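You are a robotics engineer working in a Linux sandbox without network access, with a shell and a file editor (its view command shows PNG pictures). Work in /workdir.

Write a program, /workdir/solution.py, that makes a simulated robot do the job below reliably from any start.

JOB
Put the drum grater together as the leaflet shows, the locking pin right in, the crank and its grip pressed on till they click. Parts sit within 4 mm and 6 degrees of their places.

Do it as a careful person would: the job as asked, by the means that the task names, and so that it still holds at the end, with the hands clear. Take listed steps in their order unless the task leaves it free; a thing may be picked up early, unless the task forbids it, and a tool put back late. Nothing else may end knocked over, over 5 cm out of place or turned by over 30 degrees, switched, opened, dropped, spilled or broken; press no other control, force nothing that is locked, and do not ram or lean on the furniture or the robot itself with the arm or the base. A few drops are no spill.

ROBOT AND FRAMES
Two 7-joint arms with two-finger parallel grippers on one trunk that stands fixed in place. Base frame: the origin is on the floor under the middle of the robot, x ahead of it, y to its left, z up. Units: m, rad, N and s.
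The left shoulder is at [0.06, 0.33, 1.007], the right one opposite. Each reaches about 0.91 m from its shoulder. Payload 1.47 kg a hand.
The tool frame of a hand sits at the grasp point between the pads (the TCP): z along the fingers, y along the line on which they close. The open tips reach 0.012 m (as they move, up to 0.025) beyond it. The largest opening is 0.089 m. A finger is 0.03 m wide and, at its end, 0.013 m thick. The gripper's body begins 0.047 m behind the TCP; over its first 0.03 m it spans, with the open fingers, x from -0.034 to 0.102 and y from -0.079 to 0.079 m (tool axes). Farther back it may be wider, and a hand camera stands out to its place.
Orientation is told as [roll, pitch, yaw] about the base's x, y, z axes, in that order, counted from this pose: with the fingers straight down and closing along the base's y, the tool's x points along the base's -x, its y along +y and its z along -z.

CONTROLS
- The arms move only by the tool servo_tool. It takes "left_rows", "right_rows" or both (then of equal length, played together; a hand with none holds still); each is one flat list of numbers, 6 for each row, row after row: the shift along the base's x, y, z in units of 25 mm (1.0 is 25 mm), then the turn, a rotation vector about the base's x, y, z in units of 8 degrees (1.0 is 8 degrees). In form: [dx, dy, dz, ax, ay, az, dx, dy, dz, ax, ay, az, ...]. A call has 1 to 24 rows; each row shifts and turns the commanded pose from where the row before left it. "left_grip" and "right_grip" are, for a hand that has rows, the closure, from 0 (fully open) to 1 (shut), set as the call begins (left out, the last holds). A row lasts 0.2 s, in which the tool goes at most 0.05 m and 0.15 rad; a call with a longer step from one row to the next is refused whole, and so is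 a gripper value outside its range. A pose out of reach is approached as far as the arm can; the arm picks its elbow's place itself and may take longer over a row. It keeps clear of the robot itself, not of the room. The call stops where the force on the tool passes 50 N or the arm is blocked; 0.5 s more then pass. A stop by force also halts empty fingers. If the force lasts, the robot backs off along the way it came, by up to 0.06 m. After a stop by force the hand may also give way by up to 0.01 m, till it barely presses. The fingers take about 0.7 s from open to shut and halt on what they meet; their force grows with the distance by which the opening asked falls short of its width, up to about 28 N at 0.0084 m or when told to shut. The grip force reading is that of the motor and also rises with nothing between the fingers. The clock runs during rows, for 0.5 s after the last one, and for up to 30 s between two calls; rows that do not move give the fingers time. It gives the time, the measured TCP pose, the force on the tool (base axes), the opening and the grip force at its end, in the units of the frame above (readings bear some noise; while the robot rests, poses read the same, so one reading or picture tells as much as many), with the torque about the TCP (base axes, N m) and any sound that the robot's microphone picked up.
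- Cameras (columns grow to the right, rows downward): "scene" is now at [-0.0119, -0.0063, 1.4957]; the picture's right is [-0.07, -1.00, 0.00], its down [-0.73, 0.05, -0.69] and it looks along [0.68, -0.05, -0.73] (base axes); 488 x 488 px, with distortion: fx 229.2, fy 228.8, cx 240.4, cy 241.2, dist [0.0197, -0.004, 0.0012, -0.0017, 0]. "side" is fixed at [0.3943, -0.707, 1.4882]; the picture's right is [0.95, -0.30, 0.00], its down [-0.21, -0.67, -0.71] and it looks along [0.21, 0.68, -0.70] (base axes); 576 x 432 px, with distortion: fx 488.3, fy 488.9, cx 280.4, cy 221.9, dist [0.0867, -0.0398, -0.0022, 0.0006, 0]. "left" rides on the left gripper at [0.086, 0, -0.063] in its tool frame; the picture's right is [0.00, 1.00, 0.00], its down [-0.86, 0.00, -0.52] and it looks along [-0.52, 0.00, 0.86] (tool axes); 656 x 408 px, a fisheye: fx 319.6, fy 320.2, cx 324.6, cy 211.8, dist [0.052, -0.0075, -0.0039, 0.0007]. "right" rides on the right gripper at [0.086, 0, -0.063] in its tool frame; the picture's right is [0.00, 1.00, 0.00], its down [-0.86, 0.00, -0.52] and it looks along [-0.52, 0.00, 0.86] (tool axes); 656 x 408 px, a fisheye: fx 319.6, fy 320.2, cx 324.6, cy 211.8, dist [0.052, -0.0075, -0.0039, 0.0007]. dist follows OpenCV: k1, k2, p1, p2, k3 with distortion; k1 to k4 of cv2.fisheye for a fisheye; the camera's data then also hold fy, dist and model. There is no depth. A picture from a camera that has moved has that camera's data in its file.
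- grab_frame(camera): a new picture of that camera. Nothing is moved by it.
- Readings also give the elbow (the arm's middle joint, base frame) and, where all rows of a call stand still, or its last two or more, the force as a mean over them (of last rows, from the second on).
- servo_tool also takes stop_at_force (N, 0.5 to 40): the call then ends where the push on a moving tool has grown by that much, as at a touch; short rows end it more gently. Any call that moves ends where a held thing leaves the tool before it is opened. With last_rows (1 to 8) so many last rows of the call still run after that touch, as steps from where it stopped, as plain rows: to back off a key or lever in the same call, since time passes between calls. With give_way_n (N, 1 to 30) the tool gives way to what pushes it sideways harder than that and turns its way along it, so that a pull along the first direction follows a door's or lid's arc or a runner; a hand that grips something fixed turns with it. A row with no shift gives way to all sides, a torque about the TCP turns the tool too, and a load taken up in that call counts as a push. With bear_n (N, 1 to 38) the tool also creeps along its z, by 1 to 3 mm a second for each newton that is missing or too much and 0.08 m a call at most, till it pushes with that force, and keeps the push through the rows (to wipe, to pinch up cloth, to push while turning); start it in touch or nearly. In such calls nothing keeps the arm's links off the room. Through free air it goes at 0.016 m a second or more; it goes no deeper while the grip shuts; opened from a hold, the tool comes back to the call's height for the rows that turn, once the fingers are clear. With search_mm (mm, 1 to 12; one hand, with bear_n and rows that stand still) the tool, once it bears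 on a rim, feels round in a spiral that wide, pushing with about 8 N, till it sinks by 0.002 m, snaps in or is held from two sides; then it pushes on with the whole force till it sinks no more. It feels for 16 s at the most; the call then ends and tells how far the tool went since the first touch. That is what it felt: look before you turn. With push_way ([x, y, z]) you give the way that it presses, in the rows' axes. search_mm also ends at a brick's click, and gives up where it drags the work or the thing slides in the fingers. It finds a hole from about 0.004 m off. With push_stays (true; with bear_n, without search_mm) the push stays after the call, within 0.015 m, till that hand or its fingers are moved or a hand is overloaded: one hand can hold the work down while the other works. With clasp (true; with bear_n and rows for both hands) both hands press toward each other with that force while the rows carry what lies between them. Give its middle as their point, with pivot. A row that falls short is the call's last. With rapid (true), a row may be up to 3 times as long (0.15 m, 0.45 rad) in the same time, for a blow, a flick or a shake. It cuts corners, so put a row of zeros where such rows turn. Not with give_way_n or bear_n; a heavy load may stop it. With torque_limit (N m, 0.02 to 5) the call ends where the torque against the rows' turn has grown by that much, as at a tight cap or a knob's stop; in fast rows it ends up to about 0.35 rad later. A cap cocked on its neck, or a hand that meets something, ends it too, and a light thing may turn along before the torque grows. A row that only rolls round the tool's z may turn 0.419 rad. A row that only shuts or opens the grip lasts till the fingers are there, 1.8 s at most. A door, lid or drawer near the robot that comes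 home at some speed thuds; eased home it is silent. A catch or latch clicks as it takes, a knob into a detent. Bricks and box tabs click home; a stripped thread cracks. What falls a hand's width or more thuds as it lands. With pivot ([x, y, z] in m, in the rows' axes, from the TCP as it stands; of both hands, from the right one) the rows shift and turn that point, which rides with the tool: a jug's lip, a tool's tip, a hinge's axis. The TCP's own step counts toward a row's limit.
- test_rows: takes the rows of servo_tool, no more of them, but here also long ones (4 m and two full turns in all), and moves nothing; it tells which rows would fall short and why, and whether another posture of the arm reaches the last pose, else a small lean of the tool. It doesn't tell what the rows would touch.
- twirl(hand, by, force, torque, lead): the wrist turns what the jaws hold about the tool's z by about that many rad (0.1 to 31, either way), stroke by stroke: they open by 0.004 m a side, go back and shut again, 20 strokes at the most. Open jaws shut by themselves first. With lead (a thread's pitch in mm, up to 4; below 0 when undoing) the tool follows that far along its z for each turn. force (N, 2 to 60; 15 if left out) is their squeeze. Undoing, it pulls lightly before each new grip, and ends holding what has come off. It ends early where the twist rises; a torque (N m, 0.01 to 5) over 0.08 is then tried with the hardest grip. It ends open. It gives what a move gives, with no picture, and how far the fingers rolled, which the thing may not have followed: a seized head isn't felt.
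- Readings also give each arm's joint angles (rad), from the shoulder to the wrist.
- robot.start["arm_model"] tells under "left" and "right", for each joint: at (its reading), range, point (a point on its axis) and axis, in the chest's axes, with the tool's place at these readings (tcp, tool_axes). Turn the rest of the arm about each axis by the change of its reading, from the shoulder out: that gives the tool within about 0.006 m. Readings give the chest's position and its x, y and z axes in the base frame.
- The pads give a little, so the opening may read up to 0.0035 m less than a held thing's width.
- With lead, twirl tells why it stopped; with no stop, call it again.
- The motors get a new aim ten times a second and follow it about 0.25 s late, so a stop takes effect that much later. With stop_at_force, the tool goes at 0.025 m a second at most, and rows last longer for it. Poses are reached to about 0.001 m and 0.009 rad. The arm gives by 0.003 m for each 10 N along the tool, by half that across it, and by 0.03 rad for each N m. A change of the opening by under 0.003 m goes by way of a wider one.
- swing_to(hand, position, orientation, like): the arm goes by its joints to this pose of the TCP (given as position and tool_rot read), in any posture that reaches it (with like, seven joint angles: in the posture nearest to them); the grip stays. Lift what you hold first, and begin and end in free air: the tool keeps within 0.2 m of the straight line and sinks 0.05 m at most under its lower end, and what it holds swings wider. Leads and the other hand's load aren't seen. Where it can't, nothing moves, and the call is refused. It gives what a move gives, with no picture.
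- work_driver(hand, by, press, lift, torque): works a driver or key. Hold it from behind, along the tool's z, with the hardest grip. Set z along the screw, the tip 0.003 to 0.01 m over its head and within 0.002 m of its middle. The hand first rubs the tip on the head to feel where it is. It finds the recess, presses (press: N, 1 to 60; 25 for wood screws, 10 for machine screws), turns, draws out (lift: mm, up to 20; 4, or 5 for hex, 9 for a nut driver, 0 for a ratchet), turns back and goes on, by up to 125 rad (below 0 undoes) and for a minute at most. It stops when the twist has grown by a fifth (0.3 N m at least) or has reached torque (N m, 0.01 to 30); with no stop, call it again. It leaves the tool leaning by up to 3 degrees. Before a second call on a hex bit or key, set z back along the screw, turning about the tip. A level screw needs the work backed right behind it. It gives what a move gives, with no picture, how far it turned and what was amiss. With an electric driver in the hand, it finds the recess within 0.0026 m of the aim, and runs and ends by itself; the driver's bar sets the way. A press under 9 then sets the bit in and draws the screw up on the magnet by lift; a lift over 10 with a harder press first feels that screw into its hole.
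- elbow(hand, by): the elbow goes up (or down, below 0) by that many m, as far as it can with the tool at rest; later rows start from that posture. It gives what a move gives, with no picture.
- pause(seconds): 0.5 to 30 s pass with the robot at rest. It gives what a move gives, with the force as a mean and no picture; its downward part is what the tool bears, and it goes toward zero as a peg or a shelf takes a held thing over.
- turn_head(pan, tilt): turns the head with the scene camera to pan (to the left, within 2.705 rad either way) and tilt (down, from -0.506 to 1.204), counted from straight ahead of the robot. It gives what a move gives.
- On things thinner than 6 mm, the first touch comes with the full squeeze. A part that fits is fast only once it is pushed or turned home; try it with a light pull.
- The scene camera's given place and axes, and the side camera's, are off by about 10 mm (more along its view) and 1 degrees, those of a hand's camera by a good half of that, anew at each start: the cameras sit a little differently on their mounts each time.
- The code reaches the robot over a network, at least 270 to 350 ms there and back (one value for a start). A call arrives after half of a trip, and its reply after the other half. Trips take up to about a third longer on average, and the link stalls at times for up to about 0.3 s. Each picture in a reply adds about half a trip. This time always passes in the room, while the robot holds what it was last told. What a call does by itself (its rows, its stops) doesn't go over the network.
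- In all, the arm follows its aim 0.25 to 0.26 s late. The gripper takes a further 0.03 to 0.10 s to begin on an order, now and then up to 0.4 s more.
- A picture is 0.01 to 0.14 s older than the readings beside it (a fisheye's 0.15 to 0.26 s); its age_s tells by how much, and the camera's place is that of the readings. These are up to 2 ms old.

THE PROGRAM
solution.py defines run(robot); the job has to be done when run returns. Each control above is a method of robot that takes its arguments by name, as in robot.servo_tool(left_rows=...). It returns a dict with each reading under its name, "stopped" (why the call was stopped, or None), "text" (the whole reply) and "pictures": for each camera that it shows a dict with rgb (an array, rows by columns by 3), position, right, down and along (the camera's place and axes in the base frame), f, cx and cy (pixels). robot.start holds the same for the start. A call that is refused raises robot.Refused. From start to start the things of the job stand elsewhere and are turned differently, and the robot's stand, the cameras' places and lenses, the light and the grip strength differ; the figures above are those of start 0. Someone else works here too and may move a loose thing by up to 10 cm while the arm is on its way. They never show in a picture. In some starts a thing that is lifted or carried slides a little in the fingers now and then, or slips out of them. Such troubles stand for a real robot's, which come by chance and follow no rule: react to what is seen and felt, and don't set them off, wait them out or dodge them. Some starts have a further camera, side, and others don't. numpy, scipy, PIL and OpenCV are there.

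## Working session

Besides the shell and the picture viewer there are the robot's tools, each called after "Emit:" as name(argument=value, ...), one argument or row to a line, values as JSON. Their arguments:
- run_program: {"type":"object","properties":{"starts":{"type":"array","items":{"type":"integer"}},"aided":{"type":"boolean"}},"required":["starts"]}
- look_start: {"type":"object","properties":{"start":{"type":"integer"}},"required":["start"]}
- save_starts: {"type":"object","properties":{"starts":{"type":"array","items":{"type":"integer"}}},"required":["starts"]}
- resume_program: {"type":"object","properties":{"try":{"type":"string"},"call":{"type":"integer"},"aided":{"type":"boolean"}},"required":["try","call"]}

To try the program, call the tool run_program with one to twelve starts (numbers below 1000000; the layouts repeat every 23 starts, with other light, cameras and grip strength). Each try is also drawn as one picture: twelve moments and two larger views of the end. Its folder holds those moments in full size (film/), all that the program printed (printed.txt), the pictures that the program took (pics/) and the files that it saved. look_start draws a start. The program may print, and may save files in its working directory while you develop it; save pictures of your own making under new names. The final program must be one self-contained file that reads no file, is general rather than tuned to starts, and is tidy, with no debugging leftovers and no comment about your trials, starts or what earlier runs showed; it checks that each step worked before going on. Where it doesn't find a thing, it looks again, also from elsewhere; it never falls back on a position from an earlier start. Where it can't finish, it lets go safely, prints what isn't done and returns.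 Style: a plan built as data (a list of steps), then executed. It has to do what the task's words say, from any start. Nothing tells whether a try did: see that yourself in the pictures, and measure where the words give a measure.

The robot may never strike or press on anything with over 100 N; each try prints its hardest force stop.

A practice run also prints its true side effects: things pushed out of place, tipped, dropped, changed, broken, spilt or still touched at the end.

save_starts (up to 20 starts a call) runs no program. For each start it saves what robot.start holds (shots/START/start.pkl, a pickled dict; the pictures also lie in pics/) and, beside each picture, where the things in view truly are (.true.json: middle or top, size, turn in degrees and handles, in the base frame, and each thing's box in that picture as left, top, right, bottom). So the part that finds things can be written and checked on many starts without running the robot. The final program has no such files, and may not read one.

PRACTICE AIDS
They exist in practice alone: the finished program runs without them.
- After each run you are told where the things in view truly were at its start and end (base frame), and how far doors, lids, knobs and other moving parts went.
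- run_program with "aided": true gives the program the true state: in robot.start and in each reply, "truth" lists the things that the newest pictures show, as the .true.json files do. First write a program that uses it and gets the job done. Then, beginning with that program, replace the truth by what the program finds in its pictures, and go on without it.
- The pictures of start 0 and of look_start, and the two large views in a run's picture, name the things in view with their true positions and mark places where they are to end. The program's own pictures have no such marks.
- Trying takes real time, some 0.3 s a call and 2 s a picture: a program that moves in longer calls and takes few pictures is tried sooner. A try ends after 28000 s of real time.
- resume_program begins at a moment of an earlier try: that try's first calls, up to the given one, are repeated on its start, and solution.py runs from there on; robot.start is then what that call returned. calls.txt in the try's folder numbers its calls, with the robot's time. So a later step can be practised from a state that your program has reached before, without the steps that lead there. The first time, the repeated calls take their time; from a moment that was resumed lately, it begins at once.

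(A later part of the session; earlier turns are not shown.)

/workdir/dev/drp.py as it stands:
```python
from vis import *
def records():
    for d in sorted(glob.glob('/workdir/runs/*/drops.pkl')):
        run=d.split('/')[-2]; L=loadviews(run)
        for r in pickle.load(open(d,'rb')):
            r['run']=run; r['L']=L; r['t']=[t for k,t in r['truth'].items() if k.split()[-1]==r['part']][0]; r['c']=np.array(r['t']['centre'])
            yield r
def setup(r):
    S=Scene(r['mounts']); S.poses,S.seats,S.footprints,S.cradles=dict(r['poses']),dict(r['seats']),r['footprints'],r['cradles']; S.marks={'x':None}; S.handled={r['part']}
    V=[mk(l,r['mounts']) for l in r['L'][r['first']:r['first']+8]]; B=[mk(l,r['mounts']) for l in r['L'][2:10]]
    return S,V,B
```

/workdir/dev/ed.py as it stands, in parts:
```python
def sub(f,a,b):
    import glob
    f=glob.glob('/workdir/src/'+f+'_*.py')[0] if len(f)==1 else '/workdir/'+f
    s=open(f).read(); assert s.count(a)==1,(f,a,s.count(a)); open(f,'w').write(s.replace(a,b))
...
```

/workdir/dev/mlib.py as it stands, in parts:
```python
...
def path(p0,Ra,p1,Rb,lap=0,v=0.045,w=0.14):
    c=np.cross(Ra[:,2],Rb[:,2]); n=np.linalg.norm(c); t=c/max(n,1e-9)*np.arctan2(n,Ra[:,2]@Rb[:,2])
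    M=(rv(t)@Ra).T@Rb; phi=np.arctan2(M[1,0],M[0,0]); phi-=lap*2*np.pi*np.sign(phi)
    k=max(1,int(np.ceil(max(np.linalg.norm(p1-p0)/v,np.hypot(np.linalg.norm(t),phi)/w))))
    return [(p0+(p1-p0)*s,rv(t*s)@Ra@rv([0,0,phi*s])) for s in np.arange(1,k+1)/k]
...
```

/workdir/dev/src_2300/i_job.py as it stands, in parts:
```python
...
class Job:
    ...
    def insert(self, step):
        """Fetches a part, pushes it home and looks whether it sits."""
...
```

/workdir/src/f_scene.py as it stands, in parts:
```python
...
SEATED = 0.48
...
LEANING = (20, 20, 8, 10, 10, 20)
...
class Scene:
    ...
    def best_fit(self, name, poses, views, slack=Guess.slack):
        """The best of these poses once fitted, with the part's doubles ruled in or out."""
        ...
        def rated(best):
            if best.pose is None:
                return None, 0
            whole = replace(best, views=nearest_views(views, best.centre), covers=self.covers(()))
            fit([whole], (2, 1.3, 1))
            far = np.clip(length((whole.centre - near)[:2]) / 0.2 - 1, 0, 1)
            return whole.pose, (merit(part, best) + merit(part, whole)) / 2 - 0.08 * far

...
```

```bash
cd /workdir; sed -n 301,600p src/i_*.py
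```

```text
            goal = target @ inv(hold)
            metres, degrees = apart(rig.aim[hand], shifted(goal, move.entry))
            if metres < 5 * MM and degrees < 4:
                break
            rig.go(hand, shifted(goal, move.entry), 0.005, stop_at_force=10)
        return goal

    def push(self, hand, goal, entry, mouth, beyond, force):
        """Feeds the part in, slowly where it may touch, and tells whether the force stopped it."""
        rig, left, poses = self.rig, length(entry) / MM, []
        while left > -beyond:
            left = max(-beyond, left - (1.5 if abs(left - mouth) < 6 or left < 7 else 5))
            poses.append(shifted(goal, unit(entry) * left * MM))
        return rig.follow({hand: line(rig.aim[hand], shifted(goal, entry), 0.003, 0.03) + poses}, stop_at_force=force)

    def ease(self):
        """Lets the holding hands give way until they barely press."""
        rig = self.rig
        for _ in range(4):
            strained = [hand for hand in self.loads if length(rig.force(hand)) > 3]
            if strained:
                rig.follow({hand: line(rig.aim[hand], shifted(rig.aim[hand], rig.force(hand) * 0.25 * MM), 0.002)
                            for hand in strained})

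    def release(self, hand):
        """Opens as far as there is room, and draws back along the fingers."""
        rig, scene = self.rig, self.scene
        self.ease()
        name, _ = self.loads.pop(hand)
        rig.holds.pop(hand, None)
        clouds = scene.clouds(skip=[name]).values()
        for room in (16, 11, 6.5):
            opening = min(OPEN, rig.opening(hand) + room * MM)
            sweep = arm_sweep(hand, [backed(rig.aim[hand], back) for back in (0, 20, 40)], opening)
            if min(gap(sweep, cloud) for cloud in clouds) > 2 * MM:
                break
        rig.stay(hand, opening=opening)
        clear = backed(rig.aim[hand], 35)
        rig.follow({hand: line(rig.aim[hand], clear, 0.008) + line(clear, pulled_in(hand, backed(clear, 30)), 0.015)})

    def set_down(self, move):
        """Puts the held part on its spot."""
        self.carry(move)
        self.push(move.hand, self.line_up(move), move.entry, 0, 4, 4)
        self.scene.poses[move.part], self.scene.views[move.part] = move.target, []
        self.release(move.hand)

    def fetch(self, next_move):
        """Makes moves until the final one has its part in the hand; all but the foot are lifted."""
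        for _ in range(12):
            move = next_move()
            if move is None:
                return None
            if self.approach(move) and self.take(move):
                if move.part != "foot":
                    self.rig.go(move.hand, shifted(self.rig.aim[move.hand], UP * LIFT), 0.007)
                if move.final:
                    return move
                self.set_down(move)
                if move.tips:
                    self.survey(SURVEYS[0])
        raise Setback("the parts keep being in the way")

    # the steps

    def slide(self, step):
        """Slides the foot to where both arms can work on it, tub side to the left."""
        rig, scene, paths = self.rig, self.scene, []

        def next_move():
            move, paths[:] = self.planner.foot_move(FITTINGS)
            return move and self.planner.unblocking(move)

        for _ in range(4):
            move = self.fetch(next_move)
            if move is None:
                self.passed.add(step.part)
                return
            hand, grasp = move.hand, move.grasp
            self.loads.clear()
            rig.holds.clear()
            start = rig.aim[hand] @ inv(paths[0] @ grasp.pose)
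            rig.follow({hand: [shifted(pose @ grasp.pose, (start @ pose - pose)[:3, 3] * UP) for pose in paths]})
            rig.stay(hand, 3, give_way_n=2)
            foot = rig.pose(hand) @ inv(grasp.pose)
            scene.poses["foot"] = frame([*foot[:2, 3], TABLE]) @ rz(heading(foot))
            rig.stay(hand, opening=grasp.opening)
            rig.go(hand, backed(rig.aim[hand], 35), 0.005)
            rig.go(hand, backed(rig.aim[hand], 55), opening=OPEN)
            scene.refit_foot(*rig.look(hand))
        raise Setback("the foot would not slide to its spot")

    def bring(self, step):
        """Gets the step's part into a hand, before its seat, and gives that move."""
        scene, planner, name = self.scene, self.planner, step.part
        if name in self.started:
            pose = scene.poses[name]
            move = planner.to_seat(step, pose, [PARTS[name].twin_nearest(scene.seat(step), pose)])
            if move is None or move.blockers:
                raise Setback(f"the {name} is partly in and can't be taken hold of")
            self.go_home(other(move.hand))
            self.hover(move.hand, pose, move.grasp)
            self.take_fitted(move.hand, name, pose, move.grasp)
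            return replace(move, entry=unit(move.entry) * (apart(pose, move.target)[0] + 3 * MM))
        if name not in scene.poses:
            raise Setback(f"the {name} was not found")
        move = self.fetch(lambda: planner.next_move(step))
        self.brought.add(name)
        self.carry(move)
        return move

    def insert(self, step):
        """Fetches a part, pushes it home and looks whether it sits."""
        rig, scene = self.rig, self.scene
        self.passed -= {later.part for later in PLAN[list(STEPS).index(step.part):]}
        move = self.bring(step)
        hand = move.hand
        if step.brace:
            self.brace(other(hand), STEPS[step.brace])
        for _ in range(3):
            goal = self.line_up(move, step)
            if self.home_in(step, hand, goal, move.entry):
                break
            rig.go(hand, shifted(goal, move.entry), 0.004)
        else:
            self.planner.failures[hand, id(move.grasp)] += 1
            raise Setback(f"the {step.part} would not go in")
        scene.seats[step.part] = inv(scene.poses["foot"]) @ scene.lose(step.part, move.target)
        if step.finish:
            getattr(self, step.finish)(hand)
        for holder in (hand, other(hand)):
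            if holder in self.loads:
                self.release(holder)
        seen_home = not step.brace and self.inspect(step, rig.look(hand))
        if not (seen_home or self.inspect(step, self.side_views(step, hand))):
            raise Setback(f"the {step.part} does not sit right")

    def home_in(self, step, hand, goal, entry):
        """Pushes the lined-up part in, trying again a little aside if it catches; tells whether it is home."""
        rig, way, clicks = self.rig, -unit(entry), step.until == "clicks"
        across = self.scene.poses["foot"][:3, :3][:, np.equal(step.way, 0)]
        braced = {holder: rig.aim[holder] for holder in self.loads}

        def advance(metres, pace, **options):
            goals = {**braced, hand: shifted(rig.aim[hand], way * metres)}
            return rig.follow({holder: line(rig.aim[holder], goals[holder], pace) for holder in goals}, **options)

        rig.listen_for(step.part)
        for nudge in NUDGES:
            stopped = self.push(hand, shifted(goal, across @ nudge), entry, step.mouth,
                                -2 if step.until == "near" else 1, min(step.force, 7))
            short = (goal - rig.pose(hand))[:3, 3] @ way
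            if step.part in rig.clicked or short < min(6, step.mouth / 2) * MM:
                break
            entry = -way * (short + 5 * MM)
            advance(-5 * MM, 0.003)
        else:
            return False
        for _ in range(0 if step.until == "near" else 7):
            pressed = -rig.force(hand) @ way > step.force * (1 if clicks else 0.6)
            if step.part in rig.clicked or pressed or (stopped and not clicks):
                break
            stopped = advance(2 * MM, 0.001, stop_at_force=step.force)
        return step.part in rig.clicked or not clicks

    def brace(self, hand, step):
        """Takes hold of a fitted part and moves it right home, so that it stays while another is pressed on it."""
        rig, scene, grasp = self.rig, self.scene, PARTS[step.part].grasps[0]
        self.hover(hand, scene.seat(step), grasp)
        pose, _, belief = scene.sight_part(replace(step, mouth=2 * step.play), rig.look(hand))
        if belief < PLAUSIBLE:
            raise Setback(f"the {step.part} can't be made out")
        short = scene.way(step) * ((scene.seat(step) - pose)[:3, 3] @ scene.way(step))
        self.take_fitted(hand, step.part, shifted(scene.seat(step), -short), grasp)
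        rig.go(hand, shifted(rig.aim[hand], short), 0.001, stop_at_force=5)

    def hang_crank(self, hand):
        """Lets the grater spring back from the push, and turns the crank straight down by its grip."""
        rig, scene = self.rig, self.scene
        foot = scene.poses["foot"]
        hub, outward = apply(foot @ STEPS["crank"].home, HUB), foot[:3, 0]
        start = shifted(rig.aim[hand], outward * 5 * MM)
        grip = (start @ self.loads[hand][1])[:3, 3]
        degrees = np.degrees(np.arctan2((hub - grip) @ foot[:3, 1], (hub - grip)[2]))
        poses = line(rig.aim[hand], start, 0.002)
        for share in np.linspace(0, 1, int(abs(degrees) / 3) + 2):
            moved = apply(about(hub, turn(outward * np.radians(degrees * share))), grip)
            poses.append(shifted(about(grip, turn(outward * np.radians(np.clip(degrees, -25, 25) * share))) @ start,
                                 moved - grip))
        rig.follow({hand: poses}, stop_at_force=12)
        scene.seats.update({name: at(-3, 0, 0) @ STEPS[name].home for name in ("crank", "grip")})

    def press(self, step):
        """Pushes a fitted part the last bit of its way with the shut fingers."""
        rig, scene = self.rig, self.scene
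        entry = -scene.way(step) * step.run * MM
        hand = min(step.hands, key=lambda each: strain(each, scene.seat(step)))
        self.go_home(other(hand))
        self.travel({hand: shifted(scene.seat(step), entry + UP * 0.04)}, OPEN)
        goal = scene.sight_seat(step, *rig.look(hand), ())
        rig.stay(hand, opening=0)
        home = self.home_in(step, hand, goal, entry)
        rig.go(hand, shifted(goal, entry), 0.004)
        if not home:
            raise Setback("it would not go further in")
        self.passed.add(step.part)

    def plumb(self, step):
        """Makes the crank hang straight down: the fingers close round its grip, just short of a squeeze."""
        rig, scene, (hand,) = self.rig, self.scene, step.hands
        self.go_home(other(hand))
        self.travel({hand: backed(scene.seat(step), STANDOFF)}, 0.07)
        view, = rig.look(hand)
        for _ in range(3):
            goal = scene.sight_seat(step, view, ())
            if self.reach_down(hand, goal):
                for opening in (0.035, PARTS["grip"].grasps[0].width + MM, 0.07):
                    rig.stay(hand, opening=opening)
                scene.seats.update({name: STEPS[name].home for name in ("crank", "grip")})
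            rig.go(hand, backed(goal, STANDOFF), 0.008)
            view, = rig.look(hand)
            pose, _, belief = scene.sight_part(STEPS["grip"], [view])
            if belief > SEATED and abs((inv(scene.poses["foot"]) @ pose)[1, 3]) < step.play * MM:
                self.passed.add(step.part)
                return
        raise Setback("it does not stay there")

    def check(self, step):
        """Looks whether parts that could have worked loose are still home."""
        views = self.side_views(step, *step.hands)
        for name in step.checks:
            if not self.inspect(STEPS[name], views):
                raise Setback(f"the {name} has worked loose")
        self.passed.add(step.part)

    # setbacks

    def let_go(self):
        """Lets go of parts on the assembly, and feels others back down to where they were taken from."""
        rig, scene = self.rig, self.scene
        for hand, (name, hold) in list(self.loads.items()):
            if hand not in rig.holds and rig.opening(hand) < 1.5 * MM:
                scene.lose(name, rig.pose(hand) @ hold)
                del self.loads[hand]
            elif name in scene.seats or name in self.started:
                self.release(hand)
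        for hand, (name, hold) in list(self.loads.items()):
            move = Move(name, hand, None, scene.poses[name], UP * (0.025 if hand in rig.holds else 0.06))
            self.go_home(other(hand))
            self.carry(move)
            self.push(hand, move.target @ inv(hold), move.entry, 0, 10, 4)
            self.release(hand)

    def review(self, step):
        """Lets go, and finds out where everything is; each time from other places."""
        self.let_go()
        merits = self.survey(SURVEYS[self.setbacks[step.part] % len(SURVEYS)])
        if self.brought - {*self.scene.poses, *self.scene.seats}:
            self.find_fitted(self.side_views(step, *HANDS), merits)

    def pending(self):
        return [step for step in PLAN if step.part not in {*self.passed, *self.scene.seats}]

    def work(self):
        """Does the first step that is not done, again and again; after a setback it looks things over first."""
        unsure = True
        while self.pending() and self.setbacks[self.pending()[0].part] < ATTEMPTS:
            step = self.pending()[0]
            try:
                getattr(self, "review" if unsure else step.action)(step)
                unsure = False
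            except FAILURES as setback:
                print(f"Setback with the {step.part}: {setback}")
                self.setbacks[step.part] += 1
                unsure = True


def run(robot):
    job = Job(robot)
    job.work()
    try:
        job.let_go()
        job.go_home(*HANDS)
    except FAILURES as setback:
        print(f"Could not clear the hands: {setback}")
    left = [step.part for step in job.pending()]
    print("Not done: " + ", ".join(left) if left else "The grater is put together.")
```

```bash
cd /workdir; cat dev/t70.py dev/t44.py dev/t67.py dev/ed.py dev/st.py dev/wrap.py build.sh dev/drops.txt; diff -r src dev/src_2300
```

```text
from st import *
# review surveys of real runs: run, state, first view, drop point, true middle
C=[('037_start104','state_104_icolumn.pkl',16,(555,19),(587,131,761)),('037_start104','state_104_icolumn.pkl',24,(555,19),(587,131,761)),
   ('037_start103','state_164_ipin.pkl',24,(449,87),(476,86,748)),('037_start103','state_164_ipin.pkl',32,(449,87),(476,86,748))]
for run,f,lo,near,c in C[int(sys.argv[1])::2]:
    L=loadviews(run); S,st=state(f'/workdir/runs/{run}/{f}'); n=st['step']; S.poses.pop(n,None); t0=time.time()
    V=[mk(l,st['mounts']) for l in L[lo:lo+8+2*(lo in (24,32) and (run,lo)!=('037_start103',24))]]; print([l['tag'] for l in L[lo-1:lo+11]].count('survey '),end=' ')
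    P,m=S.search_fallen(n,V,[],np.r_[near,800]*MM); print(run,lo,round(m,2),apply(P,SHAPES[n].middle)*1e3-c,np.round(P[2,:3],2).tolist(),f'{time.time()-t0:.0f}s',flush=True)
from drp import *
import os
k=int(sys.argv[1]); only=list(map(int,sys.argv[2:])); R=list(records())
for i,r in enumerate(R):
    if (i not in only if only else i%2!=k) or r['c'][2]<0.7: continue
    S,V,B=setup(r); n=r['part']; c=r['c']; t0=time.time(); part=PARTS[n]
    for q in R:
        if q['run']==r['run'] and q['first']<r['first'] and q['part'] in S.poses:
            f=f"/workdir/dev/falls/{r['run']}_{q['part']}.pkl"
            if os.path.exists(f): S.poses[q['part']]=pickle.load(open(f,'rb'))
            else: del S.poses[q['part']]
    S.footprints=S.footprints+[apply(S.poses['leaflet'],np.array([[0,-.21,0],[0,.21,0]]))[:,:2]]
    P,m=S.search_fallen(n,V,[],r['held'][:3,3]); P=np.eye(4) if P is None else P; d=length(apply(P,part.shape.middle)-c)

    print(i,r['run'][-2:],n,r['t']['tilt'],f"{m:.2f} d{d*1e3:.0f} up{P[2,:3]}",'%.0fs'%(time.time()-t0),'' if d<0.004 else f'WRONG {P[:3,3]*1e3}',flush=True)
from st import *
S,st=state(sys.argv[1]); PL=Planner(S); step=STEPS[st['step']]
for _ in range(4):
    m=PL.next_move(step); print(show(m,S),(inv(S.poses[m.part])@S.poses[m.part]@m.grasp.pose)[:3,3]*1e3,m.target[:3,3]*1e3)
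    if m.final or m.tips: break
    S.poses[m.part]=m.target
def sub(f,a,b):
    import glob
    f=glob.glob('/workdir/src/'+f+'_*.py')[0] if len(f)==1 else '/workdir/'+f
    s=open(f).read(); assert s.count(a)==1,(f,a,s.count(a)); open(f,'w').write(s.replace(a,b))
def between(f,a,b,new):
    import glob
    f=glob.glob('/workdir/src/'+f+'_*.py')[0] if len(f)==1 else '/workdir/'+f
    s=open(f).read(); assert s.count(a)==1,(f,a,s.count(a)); i=s.index(a); j=s.index(b,i+1) if b else len(s); open(f,'w').write(s[:i]+new+s[j:])
from vis import *
def state(f):
    st=pickle.load(open(f,'rb')); S=Scene(st['mounts'])
    for k in 'poses seats footprints cradles handled whereabouts'.split(): setattr(S,k,st[k])
    return S,st
def show(a,S):
    P=S.poses[a.part]@a.grasp.pose; Q=a.target@a.grasp.pose; f=lambda T:f'{np.degrees(np.arccos(-T[2,2])):.0f}'
    return f"{a.part}{'' if a.final else '*'}{'T' if a.tips else ''}{'R' if a.grasp.rough else ''} {a.hand[0]} c{a.cost:.1f} {f(P)}>{f(Q)}"


# ---- DEV WRAPPER (not part of the final program)
import pickle as _pk, os as _os, time as _tm, traceback as _tb, copy as _cp
np.set_printoptions(precision=1, suppress=True, linewidth=200)
_LOG = open('log.txt', 'w'); _ARMS = open('arms.txt', 'w'); _D = dict(n=0, t=0, truth={}, depth=0, job=None, views=0, tag='')
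def _log(*a): print(f"{_D['n']:3d} {_D['t']:5.0f}s", '  ' * _D['depth'] + ' '.join(map(str, a)), file=_LOG, flush=True)
class _Robot:
    def __init__(s, r): s.r = r; s.Refused = r.Refused; s.start = r.start; s.note(r.start)
    def note(s, rep):
        for t in rep.get('truth') or []: _D['truth'][t['name']] = dict(t, n=_D['n'])
        _D['t'] = rep.get('time', _D['t'])
    def __getattr__(s, k):
        def f(**a):
            try: rep = getattr(s.r, k)(**a)
            except s.r.Refused as e: _D['n'] += 1; _log('REFUSED', k, e); raise
            _D['n'] += 1; s.note(rep)
            if 'left_elbow' in rep: print(_D['n'], k[:5], *[np.round(v, 2) for h in HANDS for v in rep[h + '_joint angles'] + rep[h + '_elbow']], file=_ARMS, flush=True)
            if k == 'test_rows':
                if 'fall short' in rep['text']: _log('. test', rep['text'][:200].replace('\n', ' '))
            elif k not in ('grab_frame', 'pause'):
                hs = [h for h in HANDS if h + '_rows' in a or a.get('hand') == h or (_D['job'] and h in _D['job'].loads)]
                o = {x: (np.round(v, 2).tolist()) for x, v in a.items() if not x.endswith('_rows') and x != 'hand' and k == 'servo_tool'}
                extra = [l for l in rep['text'].splitlines() if l.startswith('heard') or 'since the first' in l or 'felt' in l]
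                _log('.', k[:5], *[f"{h[0]}x{len(a.get(h + '_rows', [])) // 6} p{np.array(rep[h + '_position']) * 1e3} F{np.array(rep[h + '_ft_force'])} w{rep[h + '_grip_width'] * 1e3:.1f}" for h in hs], *[f"T{np.array(rep[h + '_ft_torque']) * 100}" for h in hs if 'crank' in _D['tag'] or 'grip' in _D['tag']], o or '', (rep["stopped"] or "").replace("the force on the tool changed by as much as was asked", "F").split("; the commanded")[0][:150], *extra)
            return rep
        return f
def _true(name):
    for k, t in _D['truth'].items():
        if k.split()[-1] == name: return t
def _err(name, pose):
    t = _true(name)
    if t is None or name not in PARTS: return ''
    c = apply(pose, SHAPES[name].middle)
    yaw = heading(pose) - t['yaw']
    return f"err{(c - t['centre']) * 1e3} yaw{(yaw + 45) % 90 - 45:.1f} up{pose[2, :3] * 10} tilt{t['tilt']} (truth of {t['n']})"
def _show(a):
    if isinstance(a, Move) and a.grasp:
        job = _D['job']; P = job.scene.poses.get(a.part, a.target) @ a.grasp.pose; Q = a.target @ a.grasp.pose
        f = lambda T: f'{np.degrees(np.arccos(-T[2,2])):.0f}/{wrist(a.hand,T)[1]:.0f}/{length(wrist(a.hand,T)[0]-SHOULDER[a.hand])*1e3:.0f}'
        return f"<{a.part}{'' if a.final else '*'}{'T' if a.tips else ''} {a.hand[0]} c{a.cost:.1f} {f(P)}>{f(Q)} to{a.target[:3,3]*1e3} {heading(a.target):.0f}" + (' ROUGH>' if a.grasp.rough else '>')
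    if isinstance(a, Step): return a.part
    if isinstance(a, (str, bool, np.bool_, int)): return str(a)
    if isinstance(a, float): return f'{a:.2f}'
    if isinstance(a, Guess): return f'score{a.score:.2f} seen{a.seen:.0f}'
    return ''
def _trace(cls, name, after=None):
    f = getattr(cls, name, None)
    if f is None: return
    def g(self, *a, **k):
        if not after: _log(name, *map(_show, a))
        _D['depth'] += 1; old = _D['tag']; t0 = _tm.process_time()
        if cls is Job: _D['tag'] = name + ' ' + ' '.join(x.part if hasattr(x, 'part') else x for x in a if isinstance(x, (str, Move, Step)))
        try: r = f(self, *a, **k)
        except Setback as e:
            if not getattr(e, 'told', 0): e.told = 1; _log('SETBACK', e)
            raise
        except Exception as e:
            if not getattr(e, 'told', 0): e.told = 1; _log('BUG', _tb.format_exc()); print('BUG', repr(e))
            raise
        finally: _D['depth'] -= 1; _D['tag'] = old
        if after: _log(name, *map(_show, a), '->', after(self, r, *a), f'[{_tm.process_time() - t0:.0f}s]')
        return r
    setattr(cls, name, g)
for _n in 'unwind plumb press slide insert check survey approach reach_down take take_fitted line_up carry release set_down key_in home_in brace hang_crank side_views let_go review search recover'.split(): _trace(Job, _n)
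_trace(Job, 'inspect', lambda s, r, *a: f'{r}')
_trace(Scene, 'confirm', lambda s, r, n, *a: f'{r} ' + _err(n, s.poses[n]))
_trace(Scene, 'in_place', lambda s, r, n, *a: f'{r[1]} ' + _show(r[0]) + ' ' + _err(n, r[0].pose))
_trace(Scene, 'find_parts', lambda s, r, *a: ''.join(f'\n        {n} {m:.2f} ' + (_err(n, s.poses[n]) if n in s.poses else 'NOT FOUND') for n, m in r.items() if m < 0.6 or n in s.handled or not s.marks))
def _rel(s, st, pose):
    t, f = _true(st.part), _true('foot'); foot = s.poses['foot']; mid = SHAPES[st.part].middle
    out = f"est{(apply(inv(foot) @ pose, mid) - apply(st.home, mid)) * 1e3}"
    if t and f:
        F = frame([*f['centre'][:2], TABLE]) @ rz(f['yaw']); out += f" true{(apply(inv(F), np.array(t['centre'])) - apply(st.home, mid)) * 1e3} tilt{t['tilt']}"
    return out
_trace(Scene, 'sight_part', lambda s, r, st, *a: f'off{r[1]*1e3:.1f} merit{r[2]:.2f} ' + _rel(s, st, r[0]))
_trace(Scene, 'sight_seat', lambda s, r, st, *a: f"d{(inv(s.poses['foot']) @ r - inv(s.poses['foot']) @ s.seat(st))[:3,3]*1e3} foot " + _err('foot', s.poses['foot']))
_trace(Scene, 'refit_foot', lambda s, r, *a: f"{s.poses['foot'][:2,3]*1e3} {heading(s.poses['foot']):.1f} " + _err('foot', s.poses['foot']))
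_trace(Scene, 'fit_held', lambda s, r, n, h, v, *a: f'score{r[1]:.2f} d{(apply(r[0], SHAPES[n].middle) - apply(h, SHAPES[n].middle))*1e3} r{np.degrees(rotvec(r[0] @ inv(h)))} ' + _err(n, v.tool @ r[0]))
_trace(Planner, 'next_move', lambda s, r, *a: _show(r))
_trace(Planner, 'foot_move', lambda s, r, *a: _show(r[0]))
_view_init = View.__init__
def _vi(s, picture, hand, tool_pose, opening, mounts):
    _view_init(s, picture, hand, tool_pose, opening, mounts); s.raw = (dict(picture), hand, tool_pose, opening, mounts)
View.__init__ = _vi
View.__reduce__ = lambda s: (_mkview, s.raw)
def _mkview(*a): return View(*a)
_rig_view = Rig.view
def _rv(s, hand, reply):
    v = _rig_view(s, hand, reply); job = _D['job']
    with open(f"views{_D['views'] // 40:02d}.pkl", 'ab') as f:
        _pk.dump(dict(pic=v.raw[0], hand=hand, tool=v.tool, w=v.opening, mounts=_cp.deepcopy(s.mounts), n=_D['n'], tag=_D['tag'], truth=reply.get('truth'),
                      poses=dict(job.scene.poses) if job else {}, seats=dict(job.scene.seats) if job else {}, loads=dict(job.loads) if job else {}), f)
    v.index = _D['views']; _log(f"view#{_D['views']} {hand}"); _D['views'] += 1
    return v
Rig.view = _rv
def _saving(name):
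    f = getattr(Job, name)
    def g(s, step):
        _D['job'] = s; raw = lambda vs: [v.raw[:4] for v in vs]; sc = s.scene
        _pk.dump(dict(step=step.part, kind=name, poses=sc.poses, seats=sc.seats, footprints=sc.footprints, cradles=sc.cradles, mounts=s.rig.mounts, aim=s.rig.aim, loads=s.loads, holds=s.rig.holds, passed=s.passed, handled=sc.handled, whereabouts=sc.whereabouts, started=s.started, brought=s.brought,
                      clicked=s.rig.clicked, setbacks=s.setbacks, close_ups=sc.close_ups, marks={n: (g.pose, raw(g.views)) for n, g in sc.marks.items()},
                      views={n: raw(vs) for n, vs in sc.views.items()}, reading={k: v for k, v in s.rig.reading.items() if k != 'pictures'}), open(f"state_{_D['n']}_{name[0]}{step.part[-6:].strip()}.pkl", 'wb'))
        return f(s, step)
    setattr(Job, name, g)
for _n in ('insert', 'review', 'check', 'slide'): _saving(_n)
_carry = Job.carry
def _dropping(s, move):
    todo = _D.setdefault('drops', list(_DROPS.get(_os.getcwd().split('start')[-1], [])))
    if not (move.final and move.part in todo and len(todo[0]) > 1): return _carry(s, move)
    todo.remove(move.part); hand = move.hand; goal = move.target @ inv(s.loads[hand][1])
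    poses = s.checked_route(hand, shifted(goal, move.entry + unit(move.entry) * [0.025, 0.025, 0]), 0, [goal]); rng = np.random.default_rng(_D['n'])
    k = max(1, int(len(poses) * rng.uniform(0.15, 0.7))); s.rig.follow({hand: poses[:k]})
    _log('FORCED DROP', move.part, 'at', (s.rig.aim[hand] @ s.loads[hand][1])[:3, 3] * 1e3)
    s.rig.follow({hand: poses[k:k + 2]}, s.rig.opening(hand) + 0.02); s.rig.stay(hand, opening=0)
Job.carry = _dropping
_DROPS = eval(open('/workdir/dev/drops.txt').read())
def _collect(job, late):
    """drop data: every part is fetched and let fall somewhere on its way"""
    _D['job'] = job; sc = job.scene; job.survey(SURVEYS[0]); job.slide(PLAN[0]); rng = np.random.default_rng(_D['n']); records = []
    for step in FITTINGS:
        try:
            if late and step.part in ('tub', 'column', 'housing'): job.insert(step); continue
            real = dict(sc.seats); fake = {}; on = step.on
            while on != 'foot': fake[on] = STEPS[on].home; on = STEPS[on].on
            def plan():
                sc.seats = {**fake, **real}; loose = {n: sc.poses.pop(n) for n in fake if n in sc.poses and n not in real}
                try: return job.planner.next_move(step)
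                finally: sc.seats = real; sc.poses.update(loose)
            move = job.fetch(plan); hand = move.hand; goal = move.target @ inv(job.loads[hand][1])
            poses = job.checked_route(hand, shifted(goal, move.entry), 0); k = max(1, int(len(poses) * rng.uniform(0.15, 0.8))); job.rig.follow({hand: poses[:k]})
            held = job.rig.aim[hand] @ job.loads[hand][1]; _log('FORCED DROP', move.part, 'at', held[:3, 3] * 1e3); job.rig.holds.clear(); job.loads.clear()
            job.rig.follow({hand: poses[k:k + 3]}, min(OPEN, job.rig.opening(hand) + 0.02)); job.rig.stay(hand, opening=OPEN); was = sc.poses.pop(step.part); first = _D['views']
            for goals in SURVEYS[0]: job.travel(goals, OPEN); job.rig.look(*HANDS)
            t = _true(step.part); _log('LANDED', t)
            records.append(dict(part=step.part, held=held, was=was, first=first, truth=_cp.deepcopy(_D['truth']), poses=dict(sc.poses), seats=dict(sc.seats), footprints=sc.footprints, cradles=sc.cradles, mounts=_cp.deepcopy(sc.mounts)))
            _pk.dump(records, open('drops.pkl', 'wb'))
            if t['centre'][2] > 0.7: sc.poses[step.part] = frame([*t['centre'][:2], t['centre'][2] - 0.02]) @ PARTS[step.part].resting(np.eye(4))
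        except Setback as e:
            _log('SKIPPED', step.part, e); job.let_go()
_work = Job.work
def _w(job):
    mode = _DROPS.get(_os.getcwd().split('start')[-1])
    return _collect(job, mode == 'late') if mode in ('all', 'late') else _work(job)
Job.work = _w
_run = run
def run(robot):
    if _RESUME:
        st = _pk.load(open(_RESUME, 'rb')); init = Job.__init__
        def _init(s, r):
            v = Rig.view; Rig.view = lambda *a: None
            r.start = dict(st['reading'], **r.start); init(s, r); Rig.view = v; s.first_views = []; sc = s.scene
            s.rig.mounts.update(st['mounts']); s.rig.aim, s.rig.clicked = st['aim'], st['clicked']; made = {}
            for k in 'poses seats footprints cradles close_ups handled whereabouts'.split(): setattr(sc, k, st[k])
            s.rig.holds = st['holds']
            for k in 'loads passed started brought setbacks'.split(): setattr(s, k, st[k])
            cook = lambda vs: [made.get(id(v[0])) or made.setdefault(id(v[0]), View(*v, s.rig.mounts)) for v in vs]
            sc.views = {n: cook(vs) for n, vs in st['views'].items()}; sc.marks = {n: Guess(shape_of(n), p, cook(vs)) for n, (p, vs) in st['marks'].items()}
            if st['kind'] != 'review':
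                def once(step): del s.review
                s.review = once
        Job.__init__ = _init; _D['n'] = int(_RESUME.split('_')[-2])
    try: _run(_Robot(robot))
    except Exception: _log(_tb.format_exc()); print(_tb.format_exc()[-600:])
    import resource; _log('END', resource.getrusage(0).ru_maxrss // 1024, 'MB', int(_tm.process_time()), 's cpu')
#!/bin/bash
# build.sh [dev [resume-state]] : concatenates src into solution.py
cd /workdir
cat src/[a-z]_*.py > solution.py
if [ "$1" = dev ]; then cat dev/wrap.py >> solution.py; echo "_RESUME = '$2'" >> solution.py; fi
python -c "import ast;ast.parse(open('solution.py').read())" && wc -l solution.py
{'103': ['pin'], '104': ['column', 'drum'], '105': ['tub', 'pusher'], '106': ['grip', 'pin']}
diff -r src/d_vision.py dev/src_2300/d_vision.py
56c56
<         """A copy of the view in which these (shape, pose) pairs' edges, and what they hide, count for nothing."""
---
>         """A copy of the view in which the edges of these (shape, pose) pairs count for nothing."""
58c58
<         view.novel, view.free = np.ones_like(self.novel), self.free.copy()
---
>         view.novel = np.ones_like(self.novel)
66,68d65
<             for points in (apply(pose, rings.reshape(-1, 3)) for rings in shape.lofts):
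<                 if points[:, 2].min() > TABLE + 0.075:
<                     cv2.fillConvexPoly(view.free, cv2.convexHull(self.pixel(points).astype(np.int32)), 0)
248,249c245
<                 weights = (guess.shape.weights[i] * np.minimum(np.linalg.norm(along, axis=1) / 1200, 1)
<                            * (0.3 + 0.7 * sample(view.novel, pixels, cv2.INTER_NEAREST)))
---
>                 weights = guess.shape.weights[i] * np.minimum(np.linalg.norm(along, axis=1) / 1200, 1)
diff -r src/f_scene.py dev/src_2300/f_scene.py
144c144
<             painted = sum(atlas.painted(part.colour, TABLE + height) > 0.3 for height in (0.012, 0.028, 0.05, 0.08))
---
>             painted = sum(atlas.painted(part.colour, TABLE + height) > 0.45 for height in (0.012, 0.028, 0.05, 0.08))
189,199c189,190
< 
<         def rated(best):
<             if best.pose is None:
<                 return None, 0
<             whole = replace(best, views=nearest_views(views, best.centre), covers=self.covers(()))
<             fit([whole], (2, 1.3, 1))
<             far = np.clip(length((whole.centre - near)[:2]) / 0.2 - 1, 0, 1)
<             return whole.pose, (merit(part, best) + merit(part, whole)) / 2 - 0.08 * far
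< 
<         flat = rated(self.best_fit(name, poses, blind))
<         if views[1:] and flat[1] < 0.68:
---
>         flat = self.best_fit(name, poses, blind)
>         if views[1:] and merit(part, flat) < 0.68:
203,205c194,201
<             poses = poses[:1]
<         leaning = rated(self.best_fit(name, poses + [flat[0]] * (flat[1] > SEATED), blind, LEANING))
<         return leaning if leaning[1] > flat[1] + 0.03 else flat
---
>             poses = poses[:1] + [flat.pose] * bool(poses)
>         leaning = self.best_fit(name, poses, blind, LEANING)
>         best = leaning if merit(part, leaning) > merit(part, flat) + 0.03 else flat
>         if best.pose is None:
>             return None, 0
>         whole = replace(best, views=nearest_views(views, best.centre))
>         fit([whole], (2, 1.3, 1))
>         return whole.pose, (2 * merit(part, best) + merit(part, whole)) / 3
254c250
<             if belief < (PLAUSIBLE if unmoved else BELIEVABLE):
---
>             if belief < PLAUSIBLE:
```

```bash
cd /workdir; python - <<'E'
import sys; sys.path.insert(0,'dev')
from ed import *
sub('f',"""        leaning = rated(self.best_fit(name, poses + [flat[0]] * (flat[1] > SEATED), blind, LEANING))
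""","""        leaning = rated(self.best_fit(name, poses + ([flat[0]] if flat[1] > SEATED else []), blind, LEANING))
""")
E
./build.sh; head -12 dev/vis.py; cd dev; export OMP_NUM_THREADS=1 OPENBLAS_NUM_THREADS=1; (python t70.py 0 > /tmp/a0 2>&1 &  python t70.py 1 > /tmp/a1 2>&1; wait); cat /tmp/a0 /tmp/a1
```

```text
2228 solution.py
import sys,pickle,glob,time
for f in sorted(glob.glob('/workdir/src/[a-i]_*.py')): exec(compile(open(f).read(),f,'exec'))
np.set_printoptions(precision=1,suppress=True,linewidth=170)
def loadlog(s): return pickle.load(open(glob.glob(f'/workdir/runs/0[12][90]_start{s}/log.pkl')[0],'rb'))
def truths(L):
    T={t['name']:t for l in L for t in l['truth']}; X={}
    for name,t in T.items():
        n=name.split()[-1]; c=np.array(t['centre'])
        if n=='pin': X[n]=frame(c)@rz(t['yaw']+90)
        elif n=='drum': X[n]=frame(c)@rz(T['drum tray']['yaw'])
        elif n=='grip': X[n]=frame(c)@rz(T['crank tray']['yaw'])
        elif n=='crank': X[n]=frame(c)@rz(t['yaw']-90)@rx(90)
11 037_start104 16 0.72 [ 0.4  0.1 -1.2] [-0.99, 0.16, 0.01] 31s
11 037_start103 24 0.65 [ 1.4 -0.5 -0.2] [-0.0, 0.0, 1.0] 20s
11 037_start104 24 0.72 [ 0.4  0.  -0.3] [-0.99, 0.14, 0.01] 38s
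11 037_start103 32 0.69 [ 1.3 -0.4 -0.2] [-0.0, 0.0, 1.0] 10s
```

```bash
cd /workdir/dev; export OMP_NUM_THREADS=1 OPENBLAS_NUM_THREADS=1; (python t44.py 0 > /tmp/b0 2>&1 &  python t44.py 1 > /tmp/b1 2>&1; wait); sort -n /tmp/b0 /tmp/b1
```

```text
Still running in the background as job /tmp/bash_jobs.1000/2b3732f53fa6 (pid 21719).
```

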